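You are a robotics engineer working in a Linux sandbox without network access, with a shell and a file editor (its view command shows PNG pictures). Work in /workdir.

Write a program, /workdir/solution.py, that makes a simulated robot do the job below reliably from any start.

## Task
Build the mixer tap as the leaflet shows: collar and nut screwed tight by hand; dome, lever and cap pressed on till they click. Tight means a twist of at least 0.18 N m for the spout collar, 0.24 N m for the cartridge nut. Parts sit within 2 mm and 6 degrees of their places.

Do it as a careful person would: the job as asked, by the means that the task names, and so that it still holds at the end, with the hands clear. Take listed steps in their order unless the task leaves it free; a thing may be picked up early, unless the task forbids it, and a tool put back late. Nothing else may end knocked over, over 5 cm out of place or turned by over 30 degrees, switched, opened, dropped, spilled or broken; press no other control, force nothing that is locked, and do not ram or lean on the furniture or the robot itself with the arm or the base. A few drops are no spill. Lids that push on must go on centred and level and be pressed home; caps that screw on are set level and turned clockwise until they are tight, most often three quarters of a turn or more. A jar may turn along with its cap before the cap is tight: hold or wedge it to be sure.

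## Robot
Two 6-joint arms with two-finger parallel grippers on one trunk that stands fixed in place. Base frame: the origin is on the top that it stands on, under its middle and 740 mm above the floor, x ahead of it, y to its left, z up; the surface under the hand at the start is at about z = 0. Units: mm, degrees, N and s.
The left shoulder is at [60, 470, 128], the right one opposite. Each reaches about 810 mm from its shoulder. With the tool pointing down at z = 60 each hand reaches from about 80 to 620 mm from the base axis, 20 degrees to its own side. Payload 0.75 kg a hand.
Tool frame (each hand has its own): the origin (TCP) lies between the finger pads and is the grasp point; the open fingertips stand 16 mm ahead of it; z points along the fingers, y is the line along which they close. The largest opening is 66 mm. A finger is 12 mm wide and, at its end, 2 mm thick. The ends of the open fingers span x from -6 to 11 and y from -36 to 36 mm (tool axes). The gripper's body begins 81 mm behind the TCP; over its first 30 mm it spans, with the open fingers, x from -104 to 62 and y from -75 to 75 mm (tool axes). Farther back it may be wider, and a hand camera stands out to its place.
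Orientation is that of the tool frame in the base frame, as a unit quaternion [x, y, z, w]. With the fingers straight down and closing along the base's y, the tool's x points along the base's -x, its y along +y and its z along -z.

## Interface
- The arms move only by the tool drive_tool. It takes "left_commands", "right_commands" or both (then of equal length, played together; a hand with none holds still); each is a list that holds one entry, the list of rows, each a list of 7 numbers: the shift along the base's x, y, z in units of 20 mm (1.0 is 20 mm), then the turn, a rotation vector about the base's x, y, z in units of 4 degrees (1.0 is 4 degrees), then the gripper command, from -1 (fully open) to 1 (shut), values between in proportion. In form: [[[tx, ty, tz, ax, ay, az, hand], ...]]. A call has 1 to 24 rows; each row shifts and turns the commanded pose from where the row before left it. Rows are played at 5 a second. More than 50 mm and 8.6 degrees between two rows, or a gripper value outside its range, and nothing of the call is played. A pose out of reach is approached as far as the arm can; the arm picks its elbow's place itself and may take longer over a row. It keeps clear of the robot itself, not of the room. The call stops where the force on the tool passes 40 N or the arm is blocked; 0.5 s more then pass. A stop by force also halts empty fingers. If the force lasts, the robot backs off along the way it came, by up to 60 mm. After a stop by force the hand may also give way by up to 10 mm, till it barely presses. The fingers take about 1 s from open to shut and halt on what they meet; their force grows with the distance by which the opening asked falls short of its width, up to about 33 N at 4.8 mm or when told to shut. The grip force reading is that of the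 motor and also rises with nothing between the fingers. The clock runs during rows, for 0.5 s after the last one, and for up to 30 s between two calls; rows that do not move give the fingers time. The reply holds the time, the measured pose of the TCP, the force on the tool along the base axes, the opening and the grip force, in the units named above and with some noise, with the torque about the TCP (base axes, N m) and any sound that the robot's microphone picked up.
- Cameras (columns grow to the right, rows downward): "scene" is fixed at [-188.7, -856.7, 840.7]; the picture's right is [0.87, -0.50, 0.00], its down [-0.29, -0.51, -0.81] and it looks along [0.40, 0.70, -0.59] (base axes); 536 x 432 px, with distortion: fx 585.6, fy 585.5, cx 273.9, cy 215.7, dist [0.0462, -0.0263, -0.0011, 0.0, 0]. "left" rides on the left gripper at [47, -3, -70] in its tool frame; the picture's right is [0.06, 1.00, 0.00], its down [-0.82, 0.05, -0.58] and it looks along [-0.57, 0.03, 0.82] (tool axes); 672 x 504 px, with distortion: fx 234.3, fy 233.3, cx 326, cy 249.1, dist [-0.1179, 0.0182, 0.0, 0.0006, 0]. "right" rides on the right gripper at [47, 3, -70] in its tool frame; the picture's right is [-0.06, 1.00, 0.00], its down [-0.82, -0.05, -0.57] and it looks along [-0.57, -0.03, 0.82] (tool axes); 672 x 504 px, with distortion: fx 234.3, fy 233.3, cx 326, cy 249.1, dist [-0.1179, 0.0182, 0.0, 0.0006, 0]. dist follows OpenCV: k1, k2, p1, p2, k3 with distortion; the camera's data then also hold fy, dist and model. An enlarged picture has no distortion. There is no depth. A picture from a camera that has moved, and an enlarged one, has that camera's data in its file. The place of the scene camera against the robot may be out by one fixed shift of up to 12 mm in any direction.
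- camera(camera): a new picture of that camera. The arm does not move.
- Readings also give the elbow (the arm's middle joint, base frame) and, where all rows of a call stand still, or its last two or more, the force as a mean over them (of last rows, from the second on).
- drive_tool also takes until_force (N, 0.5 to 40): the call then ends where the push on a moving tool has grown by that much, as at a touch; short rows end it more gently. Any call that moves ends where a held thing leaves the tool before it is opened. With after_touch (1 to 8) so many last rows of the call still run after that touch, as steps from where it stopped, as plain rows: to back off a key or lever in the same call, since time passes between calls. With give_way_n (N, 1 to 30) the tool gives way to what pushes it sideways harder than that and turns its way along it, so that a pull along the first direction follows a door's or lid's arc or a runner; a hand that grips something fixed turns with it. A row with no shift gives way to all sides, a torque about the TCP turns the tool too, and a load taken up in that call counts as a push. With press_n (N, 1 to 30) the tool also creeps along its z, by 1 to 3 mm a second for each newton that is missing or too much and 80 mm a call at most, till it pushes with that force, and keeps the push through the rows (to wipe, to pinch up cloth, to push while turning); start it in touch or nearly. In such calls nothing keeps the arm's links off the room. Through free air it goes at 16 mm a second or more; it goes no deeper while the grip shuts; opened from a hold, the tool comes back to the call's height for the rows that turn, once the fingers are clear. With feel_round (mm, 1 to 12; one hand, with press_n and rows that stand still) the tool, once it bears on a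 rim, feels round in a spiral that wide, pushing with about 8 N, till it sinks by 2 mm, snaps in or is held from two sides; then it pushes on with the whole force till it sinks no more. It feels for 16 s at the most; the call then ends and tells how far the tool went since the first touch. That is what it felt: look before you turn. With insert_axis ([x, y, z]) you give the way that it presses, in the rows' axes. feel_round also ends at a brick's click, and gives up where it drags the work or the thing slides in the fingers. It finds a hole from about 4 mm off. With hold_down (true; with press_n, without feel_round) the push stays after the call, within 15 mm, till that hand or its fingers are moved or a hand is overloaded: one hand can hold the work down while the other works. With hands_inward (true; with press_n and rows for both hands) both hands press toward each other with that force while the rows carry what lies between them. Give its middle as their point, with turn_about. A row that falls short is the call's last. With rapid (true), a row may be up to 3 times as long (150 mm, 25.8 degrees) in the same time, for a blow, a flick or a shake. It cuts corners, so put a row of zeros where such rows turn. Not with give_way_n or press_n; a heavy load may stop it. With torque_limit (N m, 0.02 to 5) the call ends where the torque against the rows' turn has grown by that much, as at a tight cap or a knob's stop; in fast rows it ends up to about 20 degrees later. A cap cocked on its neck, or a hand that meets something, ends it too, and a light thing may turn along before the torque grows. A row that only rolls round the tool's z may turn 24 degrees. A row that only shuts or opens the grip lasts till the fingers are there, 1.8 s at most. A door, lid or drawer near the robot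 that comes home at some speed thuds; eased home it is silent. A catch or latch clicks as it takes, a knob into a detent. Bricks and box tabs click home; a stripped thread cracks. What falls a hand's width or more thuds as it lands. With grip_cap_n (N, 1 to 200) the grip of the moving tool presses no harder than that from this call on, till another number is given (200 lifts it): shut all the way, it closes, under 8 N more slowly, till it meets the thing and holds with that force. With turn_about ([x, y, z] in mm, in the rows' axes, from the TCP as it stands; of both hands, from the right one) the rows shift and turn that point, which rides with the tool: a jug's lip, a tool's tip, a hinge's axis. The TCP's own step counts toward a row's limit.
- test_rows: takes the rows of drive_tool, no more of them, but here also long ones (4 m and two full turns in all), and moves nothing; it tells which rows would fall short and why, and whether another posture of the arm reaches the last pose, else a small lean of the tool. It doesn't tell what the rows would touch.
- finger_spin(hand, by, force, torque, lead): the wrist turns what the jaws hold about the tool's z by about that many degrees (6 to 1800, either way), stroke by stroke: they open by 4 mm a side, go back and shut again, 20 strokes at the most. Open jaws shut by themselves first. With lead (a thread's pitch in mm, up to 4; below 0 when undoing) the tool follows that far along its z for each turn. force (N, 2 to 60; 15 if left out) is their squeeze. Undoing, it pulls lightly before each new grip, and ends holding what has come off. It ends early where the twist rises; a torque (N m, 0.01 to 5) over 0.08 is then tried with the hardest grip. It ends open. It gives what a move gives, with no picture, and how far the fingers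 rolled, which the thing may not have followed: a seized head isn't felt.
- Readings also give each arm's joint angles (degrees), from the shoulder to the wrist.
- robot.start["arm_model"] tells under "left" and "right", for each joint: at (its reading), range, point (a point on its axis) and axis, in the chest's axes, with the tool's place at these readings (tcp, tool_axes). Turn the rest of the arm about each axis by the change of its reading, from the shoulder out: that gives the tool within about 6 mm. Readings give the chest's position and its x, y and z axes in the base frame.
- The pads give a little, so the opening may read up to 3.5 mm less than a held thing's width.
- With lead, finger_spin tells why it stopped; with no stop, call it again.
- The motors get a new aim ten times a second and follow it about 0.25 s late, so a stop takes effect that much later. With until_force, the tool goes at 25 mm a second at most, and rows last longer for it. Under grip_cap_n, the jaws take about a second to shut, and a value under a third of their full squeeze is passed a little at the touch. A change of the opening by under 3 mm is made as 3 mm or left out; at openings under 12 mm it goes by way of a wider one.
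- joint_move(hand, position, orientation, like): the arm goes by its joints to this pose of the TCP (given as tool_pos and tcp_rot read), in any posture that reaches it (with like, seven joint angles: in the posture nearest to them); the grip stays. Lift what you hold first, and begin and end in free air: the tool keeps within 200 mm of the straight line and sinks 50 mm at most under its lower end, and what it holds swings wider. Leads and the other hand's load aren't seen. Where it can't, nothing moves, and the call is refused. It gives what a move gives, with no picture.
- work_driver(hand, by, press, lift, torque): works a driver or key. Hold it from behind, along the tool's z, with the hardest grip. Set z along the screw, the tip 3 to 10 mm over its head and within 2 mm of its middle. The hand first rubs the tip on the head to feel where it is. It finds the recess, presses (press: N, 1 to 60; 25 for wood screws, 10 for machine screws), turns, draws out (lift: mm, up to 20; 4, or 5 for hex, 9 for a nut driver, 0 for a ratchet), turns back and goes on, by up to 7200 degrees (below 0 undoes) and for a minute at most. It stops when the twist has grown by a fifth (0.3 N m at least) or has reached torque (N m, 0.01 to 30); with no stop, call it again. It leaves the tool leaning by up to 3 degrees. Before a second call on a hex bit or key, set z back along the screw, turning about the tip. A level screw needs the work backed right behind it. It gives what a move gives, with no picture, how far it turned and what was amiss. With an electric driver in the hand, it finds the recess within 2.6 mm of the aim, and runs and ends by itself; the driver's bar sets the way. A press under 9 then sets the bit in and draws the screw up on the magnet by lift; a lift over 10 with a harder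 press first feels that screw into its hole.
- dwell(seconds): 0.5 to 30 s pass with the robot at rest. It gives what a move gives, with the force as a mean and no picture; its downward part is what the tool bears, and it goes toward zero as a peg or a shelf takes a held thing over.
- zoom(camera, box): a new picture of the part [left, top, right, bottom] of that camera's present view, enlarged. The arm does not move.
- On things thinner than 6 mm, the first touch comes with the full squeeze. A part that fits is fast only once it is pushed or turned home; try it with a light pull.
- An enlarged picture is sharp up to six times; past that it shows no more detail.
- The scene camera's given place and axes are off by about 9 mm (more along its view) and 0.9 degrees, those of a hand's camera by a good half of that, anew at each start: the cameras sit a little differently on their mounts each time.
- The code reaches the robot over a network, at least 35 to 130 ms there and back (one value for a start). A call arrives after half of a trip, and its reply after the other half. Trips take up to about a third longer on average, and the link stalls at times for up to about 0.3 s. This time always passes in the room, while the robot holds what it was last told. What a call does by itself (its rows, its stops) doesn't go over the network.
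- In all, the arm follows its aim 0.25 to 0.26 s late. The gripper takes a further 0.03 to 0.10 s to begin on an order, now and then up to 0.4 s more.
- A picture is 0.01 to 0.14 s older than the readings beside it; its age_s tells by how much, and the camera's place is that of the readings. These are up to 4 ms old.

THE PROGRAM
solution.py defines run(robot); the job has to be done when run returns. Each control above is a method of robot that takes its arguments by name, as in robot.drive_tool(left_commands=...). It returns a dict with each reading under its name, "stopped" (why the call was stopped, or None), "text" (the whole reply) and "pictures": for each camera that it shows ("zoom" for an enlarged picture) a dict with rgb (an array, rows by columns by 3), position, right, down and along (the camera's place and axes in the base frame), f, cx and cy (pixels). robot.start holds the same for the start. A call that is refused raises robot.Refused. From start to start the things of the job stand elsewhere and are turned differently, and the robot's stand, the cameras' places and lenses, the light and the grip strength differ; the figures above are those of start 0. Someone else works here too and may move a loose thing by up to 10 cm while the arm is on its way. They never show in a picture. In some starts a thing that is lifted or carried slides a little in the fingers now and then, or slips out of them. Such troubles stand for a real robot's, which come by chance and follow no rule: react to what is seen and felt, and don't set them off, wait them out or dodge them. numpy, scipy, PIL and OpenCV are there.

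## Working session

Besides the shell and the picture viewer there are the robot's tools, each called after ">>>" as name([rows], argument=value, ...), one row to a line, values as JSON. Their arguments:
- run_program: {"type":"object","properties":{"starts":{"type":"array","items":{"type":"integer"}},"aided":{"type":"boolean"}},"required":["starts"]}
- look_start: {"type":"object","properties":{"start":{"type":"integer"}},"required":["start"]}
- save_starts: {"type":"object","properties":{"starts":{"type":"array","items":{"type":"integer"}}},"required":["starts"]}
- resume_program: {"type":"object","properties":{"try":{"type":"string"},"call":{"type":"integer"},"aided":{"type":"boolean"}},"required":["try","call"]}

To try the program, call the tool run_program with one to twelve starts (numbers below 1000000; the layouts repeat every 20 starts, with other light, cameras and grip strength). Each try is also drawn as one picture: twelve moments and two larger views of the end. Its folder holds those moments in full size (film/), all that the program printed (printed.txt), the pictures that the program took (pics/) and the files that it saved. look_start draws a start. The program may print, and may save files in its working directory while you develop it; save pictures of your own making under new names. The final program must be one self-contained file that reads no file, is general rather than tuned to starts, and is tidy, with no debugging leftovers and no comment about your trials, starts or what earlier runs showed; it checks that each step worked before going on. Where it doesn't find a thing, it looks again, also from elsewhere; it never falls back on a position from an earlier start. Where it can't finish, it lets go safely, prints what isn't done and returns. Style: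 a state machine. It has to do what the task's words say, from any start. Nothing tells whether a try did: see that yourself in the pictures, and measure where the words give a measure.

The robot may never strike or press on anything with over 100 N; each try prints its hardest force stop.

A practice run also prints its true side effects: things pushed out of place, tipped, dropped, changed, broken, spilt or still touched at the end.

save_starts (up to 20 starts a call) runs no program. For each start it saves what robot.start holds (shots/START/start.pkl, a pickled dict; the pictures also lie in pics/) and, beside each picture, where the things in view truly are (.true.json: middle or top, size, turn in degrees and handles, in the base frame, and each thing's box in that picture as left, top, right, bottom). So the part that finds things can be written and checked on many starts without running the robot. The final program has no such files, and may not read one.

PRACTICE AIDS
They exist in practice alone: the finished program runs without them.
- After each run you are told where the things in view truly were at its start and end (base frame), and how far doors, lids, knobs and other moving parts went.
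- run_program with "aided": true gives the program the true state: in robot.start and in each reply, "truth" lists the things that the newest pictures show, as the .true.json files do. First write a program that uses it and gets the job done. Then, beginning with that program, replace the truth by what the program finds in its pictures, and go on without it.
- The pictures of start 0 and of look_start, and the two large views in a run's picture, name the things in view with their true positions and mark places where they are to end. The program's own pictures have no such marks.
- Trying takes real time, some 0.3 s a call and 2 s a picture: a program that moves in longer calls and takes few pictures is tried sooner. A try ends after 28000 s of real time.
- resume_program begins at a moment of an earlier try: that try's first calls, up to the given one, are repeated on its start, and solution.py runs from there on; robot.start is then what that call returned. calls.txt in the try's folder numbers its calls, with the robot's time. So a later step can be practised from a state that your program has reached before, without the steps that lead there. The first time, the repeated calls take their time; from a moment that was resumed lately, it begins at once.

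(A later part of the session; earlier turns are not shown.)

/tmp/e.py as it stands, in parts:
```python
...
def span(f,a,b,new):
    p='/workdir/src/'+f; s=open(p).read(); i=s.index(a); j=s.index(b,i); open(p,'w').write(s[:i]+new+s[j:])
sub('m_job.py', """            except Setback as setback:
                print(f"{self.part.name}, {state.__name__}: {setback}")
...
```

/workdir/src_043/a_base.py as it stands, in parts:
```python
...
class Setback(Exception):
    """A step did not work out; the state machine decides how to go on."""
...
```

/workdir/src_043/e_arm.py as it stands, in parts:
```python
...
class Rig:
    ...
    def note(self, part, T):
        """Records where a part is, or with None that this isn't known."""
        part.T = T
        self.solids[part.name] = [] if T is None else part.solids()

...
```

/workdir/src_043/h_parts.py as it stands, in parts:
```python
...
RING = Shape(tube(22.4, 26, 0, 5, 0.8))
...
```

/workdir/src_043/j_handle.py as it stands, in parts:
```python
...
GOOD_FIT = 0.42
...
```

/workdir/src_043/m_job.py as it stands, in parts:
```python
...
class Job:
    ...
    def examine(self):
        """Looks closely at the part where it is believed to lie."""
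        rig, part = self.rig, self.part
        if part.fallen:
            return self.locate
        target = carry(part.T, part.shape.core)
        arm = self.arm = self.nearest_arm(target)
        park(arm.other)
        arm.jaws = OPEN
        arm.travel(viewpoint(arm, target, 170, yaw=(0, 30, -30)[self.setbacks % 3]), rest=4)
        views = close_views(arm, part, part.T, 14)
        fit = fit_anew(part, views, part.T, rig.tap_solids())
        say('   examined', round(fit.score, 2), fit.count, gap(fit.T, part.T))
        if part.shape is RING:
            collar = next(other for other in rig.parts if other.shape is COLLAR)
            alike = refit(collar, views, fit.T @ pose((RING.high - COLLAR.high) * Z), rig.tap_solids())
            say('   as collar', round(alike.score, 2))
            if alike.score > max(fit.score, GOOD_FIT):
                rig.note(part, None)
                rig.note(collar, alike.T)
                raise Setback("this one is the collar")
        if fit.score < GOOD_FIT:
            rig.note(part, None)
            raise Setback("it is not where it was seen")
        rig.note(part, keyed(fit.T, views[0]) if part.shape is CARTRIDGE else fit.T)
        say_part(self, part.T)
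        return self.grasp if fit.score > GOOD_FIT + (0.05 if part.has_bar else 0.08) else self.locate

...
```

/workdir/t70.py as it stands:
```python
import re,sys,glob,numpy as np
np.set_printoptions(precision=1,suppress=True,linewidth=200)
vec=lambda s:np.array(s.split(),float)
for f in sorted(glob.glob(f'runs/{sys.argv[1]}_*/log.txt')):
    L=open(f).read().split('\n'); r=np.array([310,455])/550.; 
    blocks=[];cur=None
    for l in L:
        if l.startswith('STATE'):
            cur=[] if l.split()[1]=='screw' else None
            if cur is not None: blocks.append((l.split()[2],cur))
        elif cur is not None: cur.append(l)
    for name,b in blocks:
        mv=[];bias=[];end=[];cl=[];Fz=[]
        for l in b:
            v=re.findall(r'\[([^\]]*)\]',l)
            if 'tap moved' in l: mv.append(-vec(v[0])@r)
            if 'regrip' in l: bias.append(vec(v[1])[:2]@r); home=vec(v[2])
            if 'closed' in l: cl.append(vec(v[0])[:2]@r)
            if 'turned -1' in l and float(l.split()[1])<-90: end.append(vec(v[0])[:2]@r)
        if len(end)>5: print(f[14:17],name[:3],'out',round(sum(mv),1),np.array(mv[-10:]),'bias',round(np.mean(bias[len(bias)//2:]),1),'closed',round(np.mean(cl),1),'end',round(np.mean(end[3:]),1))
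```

```bash
cd /workdir; export OMP_NUM_THREADS=1 OPENBLAS_NUM_THREADS=1; cat ed.py - > /tmp/e.py <<'E'
span('m_job.py', """        if part.shape is RING:
            collar = next(""", """        if fit.score < GOOD_FIT:
            rig.note(part, None)
            raise Setback("it is not where""", """        if part.shape is RING:
            self.rule_out_collar(views, fit.T)
""")
E
cat ed.py; python t70.py 043 2>&1 | cut -c1-170 | head -40; grep -n "tap moved" runs/043_start347/log.txt | awk '{ if ($4*$4+$5*$5>0) print }' | cut -c1-100 | head -40
```

```text
def sub(f,a,b):
    p='/workdir/src/'+f; s=open(p).read(); assert s.count(a)==1,(f,a,s.count(a)); open(p,'w').write(s.replace(a,b))
def span(f,a,b,new):
    p='/workdir/src/'+f; s=open(p).read(); i=s.index(a); j=s.index(b,i); open(p,'w').write(s[:i]+new+s[j:])
340 col out -1.2 [ 0.3  0.   0.  -0.4 -0.4  0.1 -0.  -0.6 -0.  -0.4] bias 1.5 closed 0.1 end -0.2
340 nut out -1.3 [-0.7  0.3 -0.2  0.1 -0.6 -0.2 -0.  -0.1  0.2 -0.2] bias 4.1 closed 0.2 end 0.0
341 col out -0.2 [ 0.2  0.2 -0.  -0.1  0.   0.1  0.2  0.1 -0.4 -0.5] bias 0.9 closed -0.2 end 0.0
341 nut out 0.3 [ 0.2 -0.1  1.1 -0.1  0.1  0.3 -0.1 -0.2 -0.2 -0. ] bias 0.8 closed 0.1 end 0.2
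342 col out 0.4 [ 0.5  0.1  0.1 -0.   0.   0.3 -0.6  0.1 -0.7  0.3] bias 0.6 closed 0.1 end -0.2
342 nut out 0.4 [-0.3 -0.   0.2  0.3 -0.3  0.4 -0.2  0.2  0.1 -0. ] bias 2.1 closed -0.2 end -0.0
343 col out 0.3 [ 0.6  0.1  0.2 -0.1 -0.4 -0.2  0.5  0.  -0.  -0.5] bias -1.1 closed 0.3 end 0.2
343 nut out 0.2 [-0.1  0.1 -0.3  0.2 -0.2  0.4 -0.2 -0.1  0.3  0.1] bias 0.4 closed -0.2 end -0.1
344 col out 0.4 [ 0.  -0.2  0.3 -0.2  0.6 -1.1  0.8 -0.   0.1 -0.1] bias 0.2 closed 0.2 end 0.2
344 nut out 0.5 [-1.   0.1  0.3 -0.   0.   0.6 -0.3  0.7 -0.3  0.4] bias -2.0 closed 0.5 end 0.8
345 col out -0.8 [ 0.5 -0.2 -0.3 -0.   0.3 -0.5  0.1  0.1 -1.   0.3] bias 2.1 closed 0.2 end 0.4
345 nut out -0.7 [-0.2  0.   0.1  0.2 -0.7  0.5  0.1  0.3 -0.2 -0.8] bias -0.5 closed 0.3 end 0.1
347 col out 1.3 [ 0.6  0.6  0.5 -0.1 -0.7  0.8 -0.4 -0.4  0.3  0.2] bias -3.4 closed 0.5 end 0.3
347 nut out 4.2 [-0.5 -0.1  0.6  0.4  0.1  0.5  0.6  0.3  0.8  1.5] bias -4.5 closed 0.0 end 0.6
348 col out 1.2 [ 0.5 -0.1  0.3 -0.  -0.   0.3 -0.1  0.2  0.1 -0.1] bias -1.4 closed 0.2 end 0.2
348 nut out -0.3 [-0.1  0.4  0.2  0.  -0.3 -0.6 -0.1  0.2  0.3 -0.2] bias -1.2 closed -0.0 end -0.3
349 col out 1.5 [ 0.3 -0.2  0.2  0.1 -0.1  0.3 -0.1  0.5 -0.4  0.6] bias 1.0 closed -0.0 end -0.0
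349 nut out -0.5 [-0.5  0.2  1.1  0.1  0.  -0.5 -0.   0.2 -0.1 -1. ] bias 0.3 closed 0.1 end -0.2
351 col out 1.9 [ 0.5  0.7  0.4 -0.   0.2 -0.3  0.4 -0.2  0.5 -0.1] bias -0.8 closed -0.2 end -0.3
351 nut out 0.8 [-0.4 -0.1  0.1  0.   0.6  0.3  0.1  0.4  0.  -0.2] bias -0.1 closed -0.1 end 0.1
357 col out 0.2 [-0.5 -0.   0.   0.1 -0.  -0.   0.4  0.2 -0.1  0.2] bias -0.1 closed -0.2 end -0.2
357 nut out 0.7 [-0.4  0.2  0.   0.3 -0.2  0.2 -0.   0.4 -0.1  0.4] bias 0.5 closed -0.2 end -0.1
29:   tap moved [-0.31  0.09] 0.02 tilt [-0.06 -0.11] dz 0.1
55:   tap moved [ 0.45 -0.3 ] -0.01 tilt [-0.01 -0.05] dz 0.15
72:   tap moved [ 0.04 -0.24] -0.01 tilt [-0.02 -0.04] dz 0.18
99:   tap moved [ 0.35 -0.19] -0.07 tilt [-0.01  0.05] dz -0.06
118:   tap moved [-0.19  0.24] 0.07 tilt [ 0.   -0.13] dz -0.01
140:   tap moved [ 0.02 -0.2 ] 0.0 tilt [-0.01 -0.06] dz 0.24
158:   tap moved [ 0.18 -0.04] -0.01 tilt [-0.   -0.05] dz 0.18
178:   tap moved [ 0.68 -0.27] -0.28 tilt [-0.11  0.11] dz 0.17
179:   tap moved [-0.14 -0.66] -0.0 tilt [0.17 0.06] dz 0.02
183:   tap moved [-0.37 -0.49] 0.02 tilt [0.22 0.12] dz -0.07
187:   tap moved [-0.27 -0.44] -0.07 tilt [0.25 0.12] dz -0.1
191:   tap moved [-0.09  0.13] 0.04 tilt [0.24 0.15] dz 0.09
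196:   tap moved [0.23 0.71] 0.13 tilt [0.24 0.12] dz 0.13
200:   tap moved [-0.53 -0.66] 0.07 tilt [0.22 0.1 ] dz -0.06
204:   tap moved [0.18 0.42] 0.07 tilt [0.22 0.12] dz -0.0
208:   tap moved [0.08 0.47] 0.17 tilt [0.23 0.14] dz 0.1
213:   tap moved [-0.27 -0.2 ] -0.05 tilt [0.2  0.12] dz 0.05
217:   tap moved [-0.39  0.07] 0.07 tilt [0.16 0.03] dz 0.1
235:   tap moved [-0.58 -1.01] 0.21 tilt [0.07 0.02] dz 0.0
298:   tap moved [ 0.02 -0.07] -0.0 tilt [0.11 0.03] dz 0.05
299:   tap moved [ 0.23 -0.26] -0.01 tilt [0.27 0.13] dz 0.02
303:   tap moved [ 0.33 -0.25] 0.02 tilt [0.33 0.21] dz 0.1
317:   tap moved [-0.33 -0.13] -0.05 tilt [0.29 0.1 ] dz 0.2
343:   tap moved [-0.25 -0.22] -0.02 tilt [0.26 0.07] dz -0.12
357:   tap moved [-0.46  0.36] 0.06 tilt [ 0.07 -0.03] dz 0.06
401:   tap moved [ 1.18 -0.16] -0.12 tilt [0.23 0.07] dz -0.01
410:   tap moved [0.13 0.03] 0.03 tilt [0.23 0.05] dz 0.05
414:   tap moved [-0.68 -0.32] -0.03 tilt [0.21 0.02] dz -0.07
418:   tap moved [-0.19 -0.35] -0.02 tilt [0.24 0.04] dz 0.12
422:   tap moved [-0.04 -0.09] 0.04 tilt [0.22 0.06] dz 0.06
430:   tap moved [-0.21 -0.44] -0.02 tilt [0.23 0.01] dz 0.05
435:   tap moved [-0.16 -0.63] 0.04 tilt [0.22 0.02] dz 0.1
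444:   tap moved [-0.42 -0.09] 0.03 tilt [0.23 0.02] dz 0.07
452:   tap moved [-0.43 -0.66] 0.08 tilt [0.23 0.01] dz -0.14
457:   tap moved [-0.3  -1.58] 0.14 tilt [0.33 0.14] dz 0.12
483:   tap moved [-3.7 -6.6] 0.14 tilt [0.08 0.03] dz 0.3
557:   tap moved [-0.55 -1.34] 0.05 tilt [0.15 0.04] dz 0.08
651:   tap moved [-3.04 -3.42] -1.7 tilt [0.14 0.03] dz 0.17
684:   tap moved [0.03 0.81] 0.01 tilt [-0.08 -0.18] dz -0.11
737:   tap moved [-0.02 -0.29] 0.04 tilt [-0.04  0.05] dz 0.15
```

```bash
cd /workdir; cat src/l_screw.py
```

```text
# ---------------------------------------------------------------- turning and pressing parts on the tap

STROKE_LEAN = 22.0
THREAD = 3 * 360.0
FIRM_TWIST = 0.47       # N m as read, of which about 0.08 is the wrist's own friction
BAR_GRIP = np.array([-122.0, 0.0, 54.0])     # on the spout, beyond the lever's end


def holds(arm, part):
    """Whether the shut jaws stand as wide as this part."""
    return arm.jaws == 0 and abs(arm.reads("opening") - part.width + 1.2) < 3.5


def withdraw(arm):
    """Draws the hand back along its fingers, upward or toward its shoulder, till it is clear of everything."""
    start, solids, points = arm.tool, arm.rig.obstacles(), np.vstack([hand_points(arm.jaws), hand_points(0)])
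    homeward = unit(unit(arm.shoulder - start[:3, 3]) + 0.4 * Z)
    for way in (unit(upward(start) - start[:3, 2]), -start[:3, 2], upward(start), homeward):
        poses = [shifted(start, back * way) for back in range(10, 121, 10)]
        rooms = [clearance(carry(T, points), solids) for T in poses]
        count = next((k + 1 for k, room in enumerate(rooms) if room > 16), len(rooms))
        if all(arm.posture(T) is not None for T in poses[:count]):
            arm.glide(poses[count - 1], 10, rest=3)
            return
    arm.nudge(25 * (homeward - start[:3, 2]), rows=5, rest=3)


class Winder:
    """Turns a part that sits on the tap about the tap's axis, stroke by stroke.

    It learns as it goes by how much the hand misses its aim there (the arm's bias), and how to bend
    a stroke so that it does not drag the tap away from its place (drift).
    """

    def __init__(self, arm, part):
        self.arm, self.part, self.height = arm, part, part.T[2, 3]
        self.ahead = bearing(arm, np.zeros(3))
        self.start, self.angle, self.drift = arm.tool, 0.0, np.zeros(3)
        self.half = self.widest_swing()

    def widest_swing(self):
        return next((half for half in range(58, 22, -4)
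                     if all(self.arm.stretch(self.arm.posture(self.hold(side * half))) < REACH - 14 for side in (-1, 1))), 22)

    def hold(self, swing):
        """The tool's pose on the part, swung aside from the line from the shoulder."""
        return grasp_pose(self.part.at(self.height), self.part.grip, self.ahead + swing, STROKE_LEAN)

    @property
    def swing(self):
        return wrap(hand_yaw(self.arm.tool) - self.ahead)

    def reach(self):
        """Brings the open hand down round the part."""
        arm, tool = self.arm, self.hold(0)
        if size(carry(arm.tool, PAD) - carry(tool, PAD)) < 8:
            arm.set_jaws(self.part.opening)
            arm.glide(self.hold(self.swing), 10, rest=0)
            return
        park(arm.other)
        arm.jaws = self.part.opening
        arm.travel(arm.posture(raised(tool, approach_height(self.part, self.part.T, tool) + 5)), rest=3)
        follow_tap(arm.rig, arm.picture())
        arm.glide(tool, 6, rest=0)

    def regrip(self, swing):
        """Opens, swings round and closes squarely, since a grip off the middle drags the tap along.

        Tells how far the tap has turned since it was last seen.
        """
        arm, start = self.arm, self.swing
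        arm.jaws = self.part.opening
        swings = start + (swing - start) * eased(abs(swing - start) / 9.2)
        arm.follow(arm.postures(shifted(self.hold(angle), arm.bias) for angle in swings), rest=1, wait=1)
        arm.bias = np.clip(arm.bias + 0.6 * (carry(self.hold(swing), PAD) - carry(arm.tool, PAD)), -4.5, 4.5)
        change = follow_tap(arm.rig, arm.picture())
        if abs(self.angle) > 1.5 * self.half:
            home = arm.rig.solids["board"][0].T[:3, 3] * [1, 1, 0]
            self.drift = np.clip(0.9 * self.drift + 0.8 * change[:3, 3] + 0.04 * home, -4, 4)
        for attempt in range(8):
            miss = (carry(self.hold(swing), PAD) - carry(arm.tool, PAD)) * ([1, 1, 0.7] if attempt < 2 else [0, 0, 0.7])
            say('   regrip', round(swing), miss, 'bias', arm.bias, 'home', arm.rig.solids['board'][0].T[:2, 3])
            if size(miss[:2]) < 1.7 and abs(miss[2]) < 1.4:
                break
            arm.nudge(miss)
        arm.set_jaws(0)
        say('   closed', carry(arm.tool, PAD), arm.reads('contact_force'), arm.reads('opening'))
        if not holds(arm, self.part):
            raise Setback("it is not between the fingers")
        self.start, self.angle, self.half = arm.tool, 0.0, self.widest_swing()
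        return -heading(change[:3, 0])

    def turn_to(self, angle, push=0.0, rest=0):
        """Turns the hand to an angle from where it took its grip; gives the torque against a clockwise turn."""
        arm, part, before = self.arm, self.part, hand_yaw(self.arm.tool)
        angles = self.angle + (angle - self.angle) * eased(abs(angle - self.angle) / 9.2)
        postures = arm.postures(shifted(turned(self.start, one * Z, np.zeros(3)), arm.bias - self.drift * one / (2 * self.half))
                                for one in angles)
        try:
            arm.follow(postures, rest, [push] * len(postures))
        finally:
            done, self.angle = wrap(hand_yaw(arm.tool) - before), angle
            part.T, part.wound = pose(R=rot(done * Z)) @ part.T, part.wound - done
            say('   turned', round(done, 1), 'wound', round(part.wound), carry(arm.tool, PAD), 'F', arm.reads('contact_force'), 'M', arm.reads('wrist_torque'))
        return float(arm.reads("wrist_torque")[2])

    def tighten(self, stroke):
        """Turns on by small steps, bearing down so that the tap stays put; tells whether the part is tight.

        It is tight where the twist rises steeply at the thread's end, or stays well over what is asked.
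        """
        twists = [0.0] * 10
        self.turn_to(0, 7.0)
        while self.angle > -stroke:
            twists.append(self.turn_to(self.angle - (6 if twists[-1] < 0.22 else 2.3), 15.0, 1))
            tight = twists[-1] > FIRM_TWIST and twists[-2] > 0.3 or np.sort(twists[-10:])[1] > self.part.twist + 0.1
            if tight:
                break
        self.arm.follow([self.arm.q], rest=1)
        return tight

    def screw(self):
        """Runs the part down its thread in long strokes, and tightens it by feel."""
        part, half = self.part, min(self.half, 34)
        while part.wound < THREAD - 45:
            stroke = min(2 * self.half, THREAD - 30 - part.wound)
            self.regrip(stroke / 2)
            twist = self.turn_to(-stroke, 4.0 * (part.wound < 60))
            self.height = part.T[2, 3] = part.rest + (part.seat - part.rest) * part.wound / THREAD
            if twist > 0.3:
                break
        self.regrip(half)
        for _ in range(8):
            if self.tighten(2 * half) or self.regrip(half) < -5:
                return
        raise Setback("it does not get tight")

    def feel_pins(self, angles):
        """Turns through these angles with a light push; tells whether the pins are in, and then centres their play."""
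        for angle in angles:
            way, twist = np.sign(angle - self.angle), self.turn_to(angle, 6.0, 1)
            sunk = carry(self.start, PAD)[2] - carry(self.arm.tool, PAD)[2]
            if abs(twist) > 0.35 or sunk > 0.65 * (self.part.rest - self.part.seat):
                self.turn_to(angle + way * (-8 if abs(twist) > 0.35 else 2), 0.0, 1)
                return True
        return False

    def key(self):
        """Turns the cartridge to its angle and to and fro there, or else all round, till its pins drop in."""
        part, stroke, amiss = self.part, None, None
        while stroke is None or stroke != amiss:
            amiss = wrap(part.turn - heading(part.T[:3, 0]))
            stroke = np.clip(amiss, -2 * self.half + 24, 2 * self.half - 24)
            self.regrip(-stroke / 2)
            self.turn_to(stroke)
        if self.feel_pins(stroke + np.array([0, 0, 3, -3, 6, -6, 9, -9, 12, -12])):
            return
        for _ in range(int(180 / (self.half - 8)) + 1):
            self.regrip(self.half - 4)
            if self.feel_pins(np.arange(0, 8 - 2 * self.half, -5)):
                return
        raise Setback("its pins do not find their holes")


def press_home(arm, part, most):
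    """Presses on a part's top with the fingertips, harder and harder, till it clicks or bears the most force."""
    rig, R = arm.rig, hand_axes(bearing(arm, np.zeros(3)), 25)
    touching = pose((part.rest + part.shape.high) * Z - R @ FINGERTIP, R)
    arm.jaws = part.tip_gap
    arm.travel(arm.posture(raised(touching, 20)), rest=0)
    arm.come_down(raised(touching, 1.5), FINGERTIP, 1.0)
    q, snaps, forces = arm.posture(raised(touching, -1), arm.q), rig.snaps, [0, 10, 16, *range(22, most + 1, 5)]
    try:
        for force, harder in zip(forces, forces[1:]):
            arm.follow([q] * 3, 1, np.linspace(force, harder, 4)[1:], FINGERTIP)
            say('   thumb', harder, carry(arm.tool, FINGERTIP), 'F', arm.reads('contact_force'), arm.reads('opening'))
            if rig.snaps > snaps:
                break
        arm.follow([q] * 3, 0, np.linspace(harder, 0, 4)[1:], FINGERTIP)
    except Stopped:
        pass
    arm.glide(raised(touching, 25), 6, rest=0)


def straighten(arm, spout):
    """Takes the spout by its bar and swings it to the front."""
    tools = [pose(carry(T, BAR_GRIP) - R @ PAD, R) for T in (spout.T, spout.at(spout.seat, 0))
             for R in [hand_axes(heading(T[:3, 0]), 15)]]
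    park(arm.other)
    arm.jaws = 45
    arm.travel(arm.posture(raised(tools[0], 35)), rest=0)
    arm.come_down(tools[0], PAD, 2.0, drop=25, tries=1)
    arm.set_jaws(0)
    for _ in range(6):
        miss = (carry(tools[1], PAD) - carry(arm.tool, PAD)) * Y
        say('   straighten', miss, arm.reads('contact_force'), arm.reads('opening'))
        if size(miss) < 1.5:
            break
        arm.nudge(np.clip(miss, -6, 6), rows=3)
    arm.set_jaws(45)
    arm.glide(raised(arm.tool, 35), 8, rest=0)
```

```bash
cd /workdir; sed -n '450,484p;520,660p' runs/043_start347/log.txt | grep -v "refit\|   miss" | cut -c1-170 | awk 'NR<32 || NR>60' | head -130
```

```text
   closed [ -0.47  -0.46 176.37] [-5.6 -6.4 -0.5] 40.0
   turned -115.9 wound 928 [ -0.03   0.63 175.95] F [-3.1 -7.1  0.9] M [ 0.24 -0.05  0.06]
   tap moved [-0.43 -0.66] 0.08 tilt [0.23 0.01] dz -0.14
   regrip 58 [ 0.83 -2.09  0.61] bias [-1.07 -4.5   1.23] home [-2.31 -5.38]
   regrip 58 [-0.64 -1.43  0.26] bias [-1.07 -4.5   1.23] home [-2.31 -5.38]
   closed [ -0.62   0.93 172.99] [-3.7 -4.6  1.1] 40.1
   turned -116.4 wound 1045 [  1.76   0.94 172.65] F [-3.1 -6.9 -0.4] M [0.4  0.01 0.08]
   tap moved [-0.3  -1.58] 0.14 tilt [0.33 0.14] dz 0.12
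   regrip 34 [-0.35 -2.89 -0.23] bias [-1.47 -4.5   1.03] home [-2.59 -6.96]
   regrip 34 [-1.   -1.31  1.62] bias [-1.47 -4.5   1.03] home [-2.59 -6.96]
   regrip 34 [-0.   -0.    2.98] bias [-1.47 -4.5   1.03] home [-2.59 -6.96]
   regrip 34 [0.   0.   3.32] bias [-1.47 -4.5   1.03] home [-2.59 -6.96]
   regrip 34 [0.  0.  1.5] bias [-1.47 -4.5   1.03] home [-2.59 -6.96]
   regrip 34 [ 0.    0.   -0.07] bias [-1.47 -4.5   1.03] home [-2.59 -6.96]
   closed [  0.12  -0.16 173.16] [1.3 2.9 0.3] 40.0
   turned 0.2 wound 1044 [ -0.02   0.08 172.88] F [-5.  -8.2  8.9] M [-0.01 -0.12 -0.02]
   turned -6.3 wound 1051 [  0.12   0.01 172.86] F [ 0.2 -2.  14.7] M [-0.07  0.24  0.09]
   turned -5.7 wound 1056 [  0.19  -0.   172.84] F [-0.1 -2.2 14.3] M [-0.16  0.14  0.11]
   turned -6.2 wound 1063 [  0.28   0.14 172.74] F [-1.  -1.9 15.1] M [-0.14  0.17  0.08]
   turned -6.2 wound 1069 [  0.41   0.05 172.46] F [ 1.6 -0.9 14. ] M [-0.09  0.16  0.08]
   turned -5.8 wound 1075 [  0.47   0.07 172.33] F [ 0.9 -0.8 12.6] M [-0.05  0.11  0.06]
   turned -5.5 wound 1080 [  0.48   0.21 172.29] F [ 1.  -0.2 14.1] M [-0.19  0.1   0.05]
   turned -6.4 wound 1086 [  0.28   0.09 172.29] F [-4.  -7.4 14.9] M [ 0.05 -0.01  0.11]
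   turned -4.8 wound 1091 [  0.43   0.24 172.1 ] F [-3.  -6.1 15.9] M [0.03 0.   0.24]
   turned -2.1 wound 1093 [  0.76   0.19 171.81] F [-3.7 -7.8 14.1] M [ 0.   -0.06  0.35]
   turned -1.6 wound 1095 [  0.83   0.37 171.6 ] F [-0.6 -5.6 15.5] M [-0.06 -0.08  0.41]
   turned -2.5 wound 1097 [  0.73   0.33 171.13] F [-1.8 -4.4 15.1] M [ 0.03 -0.06  0.38]
   turned -2.5 wound 1100 [  0.53   0.24 170.52] F [-0.9 -4.9 14.6] M [-0.03 -0.05  0.37]
   turned -2.9 wound 1103 [  0.69   0.35 169.74] F [-2.1 -6.2 14.1] M [ 0.01 -0.06  0.25]
   turned -2.7 wound 1106 [  0.87   0.33 169.11] F [-1.9 -5.8 14.2] M [0.03 0.02 0.2 ]
   turned -5.8 wound 1111 [  1.22   0.41 168.77] F [-2.6 -6.3 14. ] M [0.2  0.18 0.34]
STATE bring lever right call 619 t 1094.1 real 1691
   setting 0.7 0
   tap moved [-0.55 -1.34] 0.05 tilt [0.15 0.04] dz 0.08
   part [ -1.48   8.72 207.34] tilt 0.3 yaw 0.9 truth d [-1.1  1.1  1.3] tilt 1 yaw 0.0 open 37.1
STATE insert lever right call 624 t 1105.6 real 1706
   hover [ -1.08  -0.6  202.9 ] [3.6 6.3 0.3]
        sink [ -1.37  -1.14 200.13] 1.4 [2.8 5.8 0.8]
        sink [ -0.14  -0.87 199.35] 3.6 [3.7 5.5 1.2]
        sink [  0.15  -0.93 198.94] 6.2 [4.3 7.5 2.8]
        sink [  0.25  -0.71 198.59] 8.9 [2.7 6.2 3.6]
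        sink [  0.8   -0.19 197.97] 11.3 [4.5 7.3 5.1]
        sink [  0.71  -0.15 197.98] 14.3 [4.6 8.1 6.5]
        sink [  0.73  -0.16 197.86] 17.2 [4.5 7.4 7.9]
        sink [  0.61  -0.09 197.89] 20.2 [4.9 7.5 8.8]
        wiggle [ -0.85  -0.61 194.38] [3.9 5.6 4.1]
   part [  0.74  -0.35 194.8 ] tilt 8.8 yaw -0.7 truth d [-0.9  0.9  1.1] tilt 8 yaw -1.0 open 37.0
SETBACK lever insert it has caught at the rim 
STATE recover lever right call 638 t 1123.0 real 1746
   part [ -0.13   9.45 210.54] tilt 8.2 yaw -0.7 truth d [-4.1 -1.4  0.9] tilt 7 yaw -3.0 open 37.0
STATE bring lever right call 641 t 1126.6 real 1756
   setting inf 0
STATE lay_down lever right call 641 t 1126.6 real 1756
   place [ 120. -120.   12.] [-0.  0.  1.] [ 0.87  0.5  -0.  ]
   part [ 120.51 -111.06   32.03] tilt 0.8 yaw 29.6 truth d [-7.5 -5.8  1.9] tilt 1 yaw 28.0 open 37.0
        sink [ 119.39 -114.01   25.01] 0 [5.  4.  5.1]
STATE examine lever right call 649 t 1152.9 real 1792
STATE locate lever right call 649 t 1152.9 real 1792
    runners lever [(0.82, [77.0, -140.0, 21.0], 25), (0.55, [85.0, -139.0, 13.0], 50), (0.47, [78.0, -134.0, 10.0], 162)]
    sides [ 113. -118.   30.] 19 [(0.55, 448), (0.54, 454), (0.59, 307)]
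    sides [ 113. -118.   31.] 21 [(0.55, 449), (0.54, 455), (0.6, 310)]
    sides [ 114. -119.   32.] 25 [(0.55, 448), (0.54, 455), (0.6, 303)]
    sides [ 114. -118.   29.] 159 [(0.38, 320), (0.47, 340), (0.54, 230)]
    sides [ 113. -119.   31.] 16 [(0.55, 449), (0.54, 455), (0.59, 301)]
    sides [ 114. -118.   34.] 132 [(0.41, 300), (0.27, 339), (0.38, 246)]
    sides [ 117. -119.   34.] 135 [(0.34, 341), (0.26, 356), (0.3, 299)]
    sides [ 114. -117.   32.] 48 [(0.27, 452), (0.34, 467), (0.43, 387)]
    sides [ 114. -118.   29.] 159 [(0.38, 320), (0.48, 340), (0.54, 237)]
   located 0.55 [ -2.12  -1.85   7.62  10.13 -18.02   1.05] [(np.float64(0.82), array([ 113., -119.,   32.])), (np.float64(0.55), array([ 116., -121.,   35.]))]
   part [ 117.37 -115.78   18.63] tilt 21.2 yaw 31.6 truth d [-7.5 -3.4  0.2] tilt 22 yaw 28.0 open 66.0
STATE grasp lever right call 659 t 1171.3 real 1826
   plan right yaw 73 lean 38 pad [ 0. -0. 14.]
   at part [-0.12 -0.03  0.13 -1.08  1.14 -0.54] [0.7 0.9 2.4]
   part [ 120.02 -110.06   45.05] tilt 23.3 yaw 31.8 truth d [-7.2 -7.3  2.1] tilt 22 yaw 34.0 open 38.0
STATE bring lever right call 678 t 1214.6 real 1866
   setting inf 0
STATE lay_down lever right call 678 t 1214.6 real 1866
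   place [ 120. -160.   12.] [-0.  0.  1.] [ 1. -0. -0.]
   part [ 119.74 -152.61   30.  ] tilt 1.0 yaw 2.4 truth d [-7.7 -5.1  1. ] tilt 1 yaw 0.0 open 37.5
        sink [ 120.05 -153.23   24.9 ] 0 [3.  2.9 6. ]
STATE examine lever right call 685 t 1235.1 real 1897
STATE locate lever right call 685 t 1235.1 real 1897
    runners lever [(0.73, [71.0, -153.0, 21.0], 25), (0.48, [75.0, -149.0, 10.0], 162), (0.39, [71.0, -159.0, 46.0], 125)]
    sides [ 112. -153.   29.] 15 [(0.54, 400), (0.57, 459), (0.56, 375)]
    sides [ 113. -153.   31.] 21 [(0.55, 402), (0.57, 459), (0.58, 389)]
    sides [ 114. -153.   29.] 159 [(0.35, 282), (0.51, 352), (0.48, 287)]
    sides [ 113. -155.   34.] 128 [(0.32, 286), (0.3, 304), (0.38, 272)]
    sides [ 113. -153.   30.] 20 [(0.55, 402), (0.57, 459), (0.58, 389)]
    sides [ 117. -155.   33.] 135 [(0.4, 320), (0.23, 372), (0.32, 305)]
    sides [ 110. -154.   29.] 8 [(0.54, 395), (0.46, 457), (0.57, 376)]
    sides [ 114. -153.   33.] 56 [(0.27, 427), (0.36, 470), (0.4, 446)]
    sides [ 114. -153.   29.] 159 [(0.35, 282), (0.52, 352), (0.48, 296)]
   located 0.55 [ -2.69  -0.55   7.3   -1.31 -20.12   1.05] [(np.float64(0.73), array([ 112., -154.,   32.])), (np.float64(0.48), array([ 112., -154.,   30.]))]
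   part [ 117.44 -153.67   18.2 ] tilt 20.4 yaw 1.3 truth d [-7.1 -3.8  0. ] tilt 22 yaw -2.0 open 66.0
STATE grasp lever right call 695 t 1253.2 real 1928
   plan right yaw 27 lean 44 pad [ 0. -0. 14.]
   at part [ 0.76  0.86  1.44 -1.26  0.96 -0.46] [ 0.2 -0.3  0.7]
   part [ 121.75 -147.51   46.96] tilt 22.4 yaw 0.0 truth d [-9.2 -4.4  0.8] tilt 21 yaw -2.0 open 37.1
STATE bring lever right call 715 t 1296.0 real 1964
   setting 1.0 0
   tap moved [-3.04 -3.42] -1.7 tilt [0.14 0.03] dz 0.17
   part [ -2.35   4.64 214.88] tilt 0.3 yaw -1.4 truth d [-1.2  0.1  1.3] tilt 1 yaw -2.0 open 37.1
STATE insert lever right call 720 t 1305.9 real 1978
   hover [  0.05  -1.07 203.62] [3.8 5.3 1.8]
        sink [ -0.5   -1.31 199.25] 0.2 [4.1 6.9 1.4]
        sink [ -0.23  -1.24 198.98] 2.9 [5.6 6.2 1.4]
        sink [  0.1  -1.  198.5] 5.4 [4.3 6.1 2.6]
```

```bash
cd /workdir; sed -n '474,486p' runs/043_start347/log.txt | cut -c1-170; for f in runs/043_*/log.txt; do echo -n "$(dirname $f | cut -c15-): "; awk '/^STATE screw/{on=1; n=0; printf " | %s ", $3} /^STATE inspect/{ if(on){ for(i=(n>7?n-6:1);i<=n;i++) printf "%s ", a[i]; printf "w%s z%s", w, z}; on=0} on && /turned/{ s=$0; gsub(/[\[\]]/," ",s); m=split(s,t," "); a[++n]=t[m]; w=t[4]; z=t[7]}' $f; echo; done
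```

```text
   turned -2.1 wound 1093 [  0.76   0.19 171.81] F [-3.7 -7.8 14.1] M [ 0.   -0.06  0.35]
   turned -1.6 wound 1095 [  0.83   0.37 171.6 ] F [-0.6 -5.6 15.5] M [-0.06 -0.08  0.41]
   turned -2.5 wound 1097 [  0.73   0.33 171.13] F [-1.8 -4.4 15.1] M [ 0.03 -0.06  0.38]
   turned -2.5 wound 1100 [  0.53   0.24 170.52] F [-0.9 -4.9 14.6] M [-0.03 -0.05  0.37]
   turned -2.9 wound 1103 [  0.69   0.35 169.74] F [-2.1 -6.2 14.1] M [ 0.01 -0.06  0.25]
   turned -2.7 wound 1106 [  0.87   0.33 169.11] F [-1.9 -5.8 14.2] M [0.03 0.02 0.2 ]
   turned -5.8 wound 1111 [  1.22   0.41 168.77] F [-2.6 -6.3 14. ] M [0.2  0.18 0.34]
   turned -1.1 wound 1113 [  0.84   0.28 168.85] F [-0.7 -4.6 13.1] M [0.22 0.18 0.59]
STATE inspect nut right call 543 t 983.2 real 1554
   tap moved [-3.7 -6.6] 0.14 tilt [0.08 0.03] dz 0.3
   on tap nut 0.61 117 [-0.51 -0.45  0.2  -0.14 -1.57  0.01]
   part [ -0.51  -0.45 153.5 ] tilt 1.6 yaw 0.0 truth d [ 0.8  0.4 -0.5] tilt 0 yaw 168.0 open 65.7
STATE choose nut right call 547 t 987.6 real 1559
340:  | collar 0.29 0.29 0.35 0.39 0.31 0.36 0.52 w1077 z157.4 | nut 0.08 0.08 0.1 0.16 0.39 0.43 0.51 w1087 z171.16
341:  | collar 0.31 0.32 0.3 0.38 0.35 0.35 0.6 w1080 z157.18 | nut 0.09 0.22 0.3 0.4 0.44 0.45 0.52 w1095 z171.68
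342:  | collar 0.29 0.33 0.34 0.36 0.32 0.39 0.5 w1080 z157.14 | nut 0.12 0.24 0.28 0.34 0.34 0.41 0.54 w1095 z168.88
343:  | collar 0.28 0.32 0.29 0.19 0.36 0.39 0.48 w1089 z155.22 | nut 0.03 0.07 0.23 0.15 0.35 0.43 0.59 w1095 z168.88
344:  | collar 0.39 0.35 0.27 0.29 0.28 0.59 0.82 w1094 z154.17 | nut 0.15 0.17 0.24 0.33 0.43 0.47 0.55 w1091 z170.17
345:  | collar 0.27 0.32 0.34 0.32 0.37 0.41 0.6 w1086 z156.67 | nut 0.04 0.04 0.16 0.35 0.41 0.39 0.5 w1091 z170.88
346: 
347:  | collar 0.29 0.31 0.32 0.36 0.3 0.42 0.6 w1086 z158.11 | nut 0.41 0.38 0.37 0.25 0.2 0.34 0.59 w1113 z168.85
348:  | collar 0.26 0.32 0.34 0.4 0.34 0.47 0.67 w1089 z155.02 | nut 0.08 0.06 0.06 0.08 0.22 0.32 0.5 w1088 z169.19
349:  | collar 0.38 0.37 0.34 0.45 0.38 0.43 0.41 w1084 z153.85 | nut 0.08 0.08 0.1 0.35 0.45 0.46 0.59 w1093 z169.66
351:  | collar 0.29 0.2 0.28 0.33 0.36 0.36 0.49 w1085 z156.55 | nut 0.06 0.09 0.16 0.32 0.41 0.37 0.51 w1087 z169.88
357:  | collar 0.34 0.36 0.33 0.35 0.36 0.46 0.65 w1081 z156.83 | nut 0.05 0.11 0.28 0.32 0.33 0.43 0.52 w1094 z169.6
```

```bash
cd /workdir; cat > t72.py <<'E'
import sys,glob,re,numpy as np
for pre in sys.argv[1:]:
  for f in sorted(glob.glob(f'runs/{pre}_*/log.txt')):
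    on=None; out=[]
    for l in open(f):
        if l.startswith('STATE screw'): on=l.split()[2]; rows=[]
        elif l.startswith('STATE') and on:
            r=np.array(rows); 
            if len(r):
                small=r[np.abs(r[:,0])<8]; small=small[small[:,4]>10] if len(small) else small
                if len(small)>3 and on=='nut':
                    fr=np.median(small[:3,3]); z0=small[0,2]
                    ok=small[small[:,2]>169.6]
                    out.append(f"{on} fr {fr:.2f} z0 {z0:.1f} peak free {ok[:,3].max() if len(ok) else 0:.2f} net {(ok[:,3].max() if len(ok) else 0)-fr:.2f} all {small[:,3].max():.2f} zend {small[-1,2]:.1f} | "+' '.join(f'{a:.2f}@{z:.1f}' for z,a in small[-6:,2:4]))
            on=None
        elif on and 'turned' in l and 'wound' in l:
            t=re.sub(r'[\[\]]',' ',l).split(); rows.append([float(t[1]),float(t[3]),float(t[6]),float(t[-1]),float(t[10])])
    for o in out: print(f[5:-8],o)
E
python t72.py 037 039 043; grep -n "^PAD\|^def hand_points" -A1 src/*.py | head; sed -n '/^def hand_points/,/^def /p' src/e_arm.py src/d_room.py src/c_chain.py | head -30
```

```text
037_start240 nut fr 0.07 z0 172.2 peak free 0.21 net 0.14 all 0.52 zend 168.9 | 0.09@171.4 0.21@171.2 0.14@169.2 0.34@169.0 0.41@168.9 0.52@168.9
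037_start241 nut fr 0.06 z0 172.3 peak free 0.48 net 0.42 all 0.48 zend 171.1 | 0.05@171.7 0.12@171.7 0.24@171.5 0.23@171.3 0.40@171.2 0.48@171.1
037_start242 nut fr 0.10 z0 171.8 peak free 0.33 net 0.23 all 0.50 zend 169.0 | 0.30@170.5 0.25@169.5 0.30@168.9 0.29@168.9 0.41@168.9 0.50@169.0
037_start243 nut fr 0.03 z0 171.9 peak free 0.38 net 0.35 all 0.56 zend 168.9 | 0.04@170.8 0.07@170.6 0.34@170.1 0.38@169.6 0.41@169.4 0.56@168.9
037_start246 nut fr 0.06 z0 172.0 peak free 0.26 net 0.20 all 0.51 zend 169.2 | 0.22@169.5 0.30@169.1 0.26@169.0 0.27@169.1 0.41@169.2 0.51@169.2
037_start247 nut fr 0.03 z0 172.1 peak free 0.48 net 0.45 all 0.48 zend 170.8 | 0.07@171.8 0.03@171.7 0.12@171.4 0.21@171.4 0.43@170.9 0.48@170.8
037_start248 nut fr 0.04 z0 171.1 peak free 0.19 net 0.15 all 0.51 zend 169.5 | 0.07@170.9 0.08@170.8 0.12@170.6 0.19@170.4 0.39@169.6 0.51@169.5
037_start249 nut fr 0.05 z0 171.7 peak free 0.41 net 0.36 all 0.66 zend 168.7 | 0.34@170.0 0.28@169.3 0.24@169.0 0.28@168.6 0.58@168.6 0.66@168.7
037_start250 nut fr 0.06 z0 171.9 peak free 0.31 net 0.25 all 0.63 zend 169.2 | 0.31@171.1 0.27@170.6 0.24@169.7 0.19@169.2 0.53@169.2 0.63@169.2
037_start251 nut fr 0.05 z0 170.9 peak free 0.16 net 0.11 all 0.48 zend 169.0 | 0.38@168.9 0.33@168.8 0.29@168.8 0.32@168.8 0.32@168.9 0.48@169.0
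039_start272 nut fr 0.05 z0 171.8 peak free 0.51 net 0.46 all 0.51 zend 170.9 | 0.06@171.5 0.06@171.4 0.08@171.3 0.26@171.0 0.40@170.9 0.51@170.9
039_start273 nut fr 0.06 z0 172.5 peak free 0.57 net 0.51 all 0.57 zend 171.7 | 0.10@172.0 0.23@172.2 0.30@171.9 0.37@171.9 0.46@171.9 0.57@171.7
039_start274 nut fr 0.07 z0 171.4 peak free 0.21 net 0.14 all 0.49 zend 169.5 | 0.02@171.0 0.07@170.9 0.09@170.7 0.21@170.6 0.44@169.5 0.49@169.5
039_start275 nut fr 0.05 z0 172.1 peak free 0.49 net 0.44 all 0.49 zend 170.2 | 0.04@171.8 0.12@171.8 0.30@170.8 0.35@170.8 0.44@170.6 0.49@170.2
039_start276 nut fr 0.06 z0 172.9 peak free 0.39 net 0.33 all 0.57 zend 169.2 | 0.37@171.4 0.31@170.7 0.29@170.2 0.15@169.2 0.54@169.1 0.57@169.2
039_start277 nut fr 0.04 z0 172.8 peak free 0.59 net 0.55 all 0.59 zend 170.9 | 0.25@172.0 0.30@171.9 0.37@171.8 0.45@171.6 0.47@171.2 0.59@170.9
039_start278 nut fr 0.06 z0 171.7 peak free 0.47 net 0.41 all 0.52 zend 169.2 | 0.31@170.6 0.38@170.5 0.43@170.3 0.47@170.0 0.43@169.4 0.52@169.2
039_start279 nut fr 0.07 z0 172.0 peak free 0.50 net 0.43 all 0.50 zend 170.4 | 0.06@171.8 0.07@171.8 0.18@171.4 0.30@170.9 0.40@170.6 0.50@170.4
039_start280 nut fr 0.06 z0 174.1 peak free 0.51 net 0.45 all 0.51 zend 170.8 | 0.30@173.2 0.26@172.6 0.19@172.0 0.35@171.1 0.43@171.0 0.51@170.8
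039_start288 nut fr 0.07 z0 172.0 peak free 0.51 net 0.44 all 0.51 zend 169.7 | 0.13@171.8 0.27@171.3 0.23@170.8 0.10@170.1 0.45@169.6 0.51@169.7
043_start340 nut fr 0.06 z0 172.8 peak free 0.51 net 0.45 all 0.51 zend 171.2 | 0.08@172.4 0.10@172.4 0.16@172.2 0.39@171.9 0.43@171.6 0.51@171.2
043_start341 nut fr 0.07 z0 174.1 peak free 0.52 net 0.45 all 0.52 zend 171.7 | 0.22@172.6 0.30@172.5 0.40@172.2 0.44@172.0 0.45@171.8 0.52@171.7
043_start342 nut fr 0.03 z0 171.3 peak free 0.24 net 0.21 all 0.54 zend 168.9 | 0.24@169.6 0.28@168.9 0.34@168.8 0.34@168.8 0.41@168.8 0.54@168.9
043_start343 nut fr 0.06 z0 172.2 peak free 0.23 net 0.17 all 0.59 zend 168.9 | 0.07@171.1 0.23@170.7 0.15@170.0 0.35@168.8 0.43@168.8 0.59@168.9
043_start344 nut fr 0.03 z0 172.2 peak free 0.55 net 0.52 all 0.55 zend 170.2 | 0.17@171.6 0.24@171.2 0.33@171.0 0.43@170.7 0.47@170.4 0.55@170.2
043_start345 nut fr 0.03 z0 172.8 peak free 0.50 net 0.47 all 0.50 zend 170.9 | 0.04@172.2 0.16@172.1 0.35@171.7 0.41@171.5 0.39@171.2 0.50@170.9
043_start347 nut fr 0.09 z0 172.9 peak free 0.41 net 0.32 all 0.59 zend 168.8 | 0.38@171.1 0.37@170.5 0.25@169.7 0.20@169.1 0.34@168.8 0.59@168.8
043_start348 nut fr 0.08 z0 171.2 peak free 0.10 net 0.02 all 0.50 zend 169.2 | 0.06@169.7 0.06@169.7 0.08@169.5 0.22@169.2 0.32@169.2 0.50@169.2
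043_start349 nut fr 0.06 z0 171.4 peak free 0.59 net 0.53 all 0.59 zend 169.7 | 0.08@170.5 0.10@170.3 0.35@170.0 0.45@169.9 0.46@169.8 0.59@169.7
043_start351 nut fr 0.06 z0 171.6 peak free 0.51 net 0.45 all 0.51 zend 169.9 | 0.09@171.1 0.16@170.7 0.32@170.4 0.41@170.3 0.37@170.0 0.51@169.9
043_start357 nut fr 0.02 z0 171.6 peak free 0.43 net 0.41 all 0.52 zend 169.6 | 0.11@170.5 0.28@170.4 0.32@170.3 0.33@170.0 0.43@169.8 0.52@169.6
src/d_room.py:86:def hand_points(opening):
src/d_room.py-87-    points = []
--
src/e_arm.py:10:PAD = np.array([3.3, 0.0, 12.0])                            # the middle of the grip, in the tool's frame
src/e_arm.py-11-DETOURS = [(14, (0, 0)), (6, (0, 0)), (6, (5, 0)), (6, (-5, 0)), (6, (0, 5)), (6, (0, -5)), (1.5, (0, 0))]
--
src/j_handle.py:8:PAD_GRIP = 0.09     # N m about the jaws' line that the pads bear before a part pivots
src/j_handle.py-9-
def hand_points(opening):
    points = []
    for z in (17, 9, 0, -10, -20, -32, -45, -62):
        x0, x1, y0, y1 = finger_section(z, opening)
        points += [[x, side * y, z] for x in (x0, (x0 + x1) / 2, x1) for y in (y0, y1) for side in (-1, 1)]
    return np.vstack([points, BODY_POINTS])


def clear_of_fingers(view, tool, opening, margin):
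```

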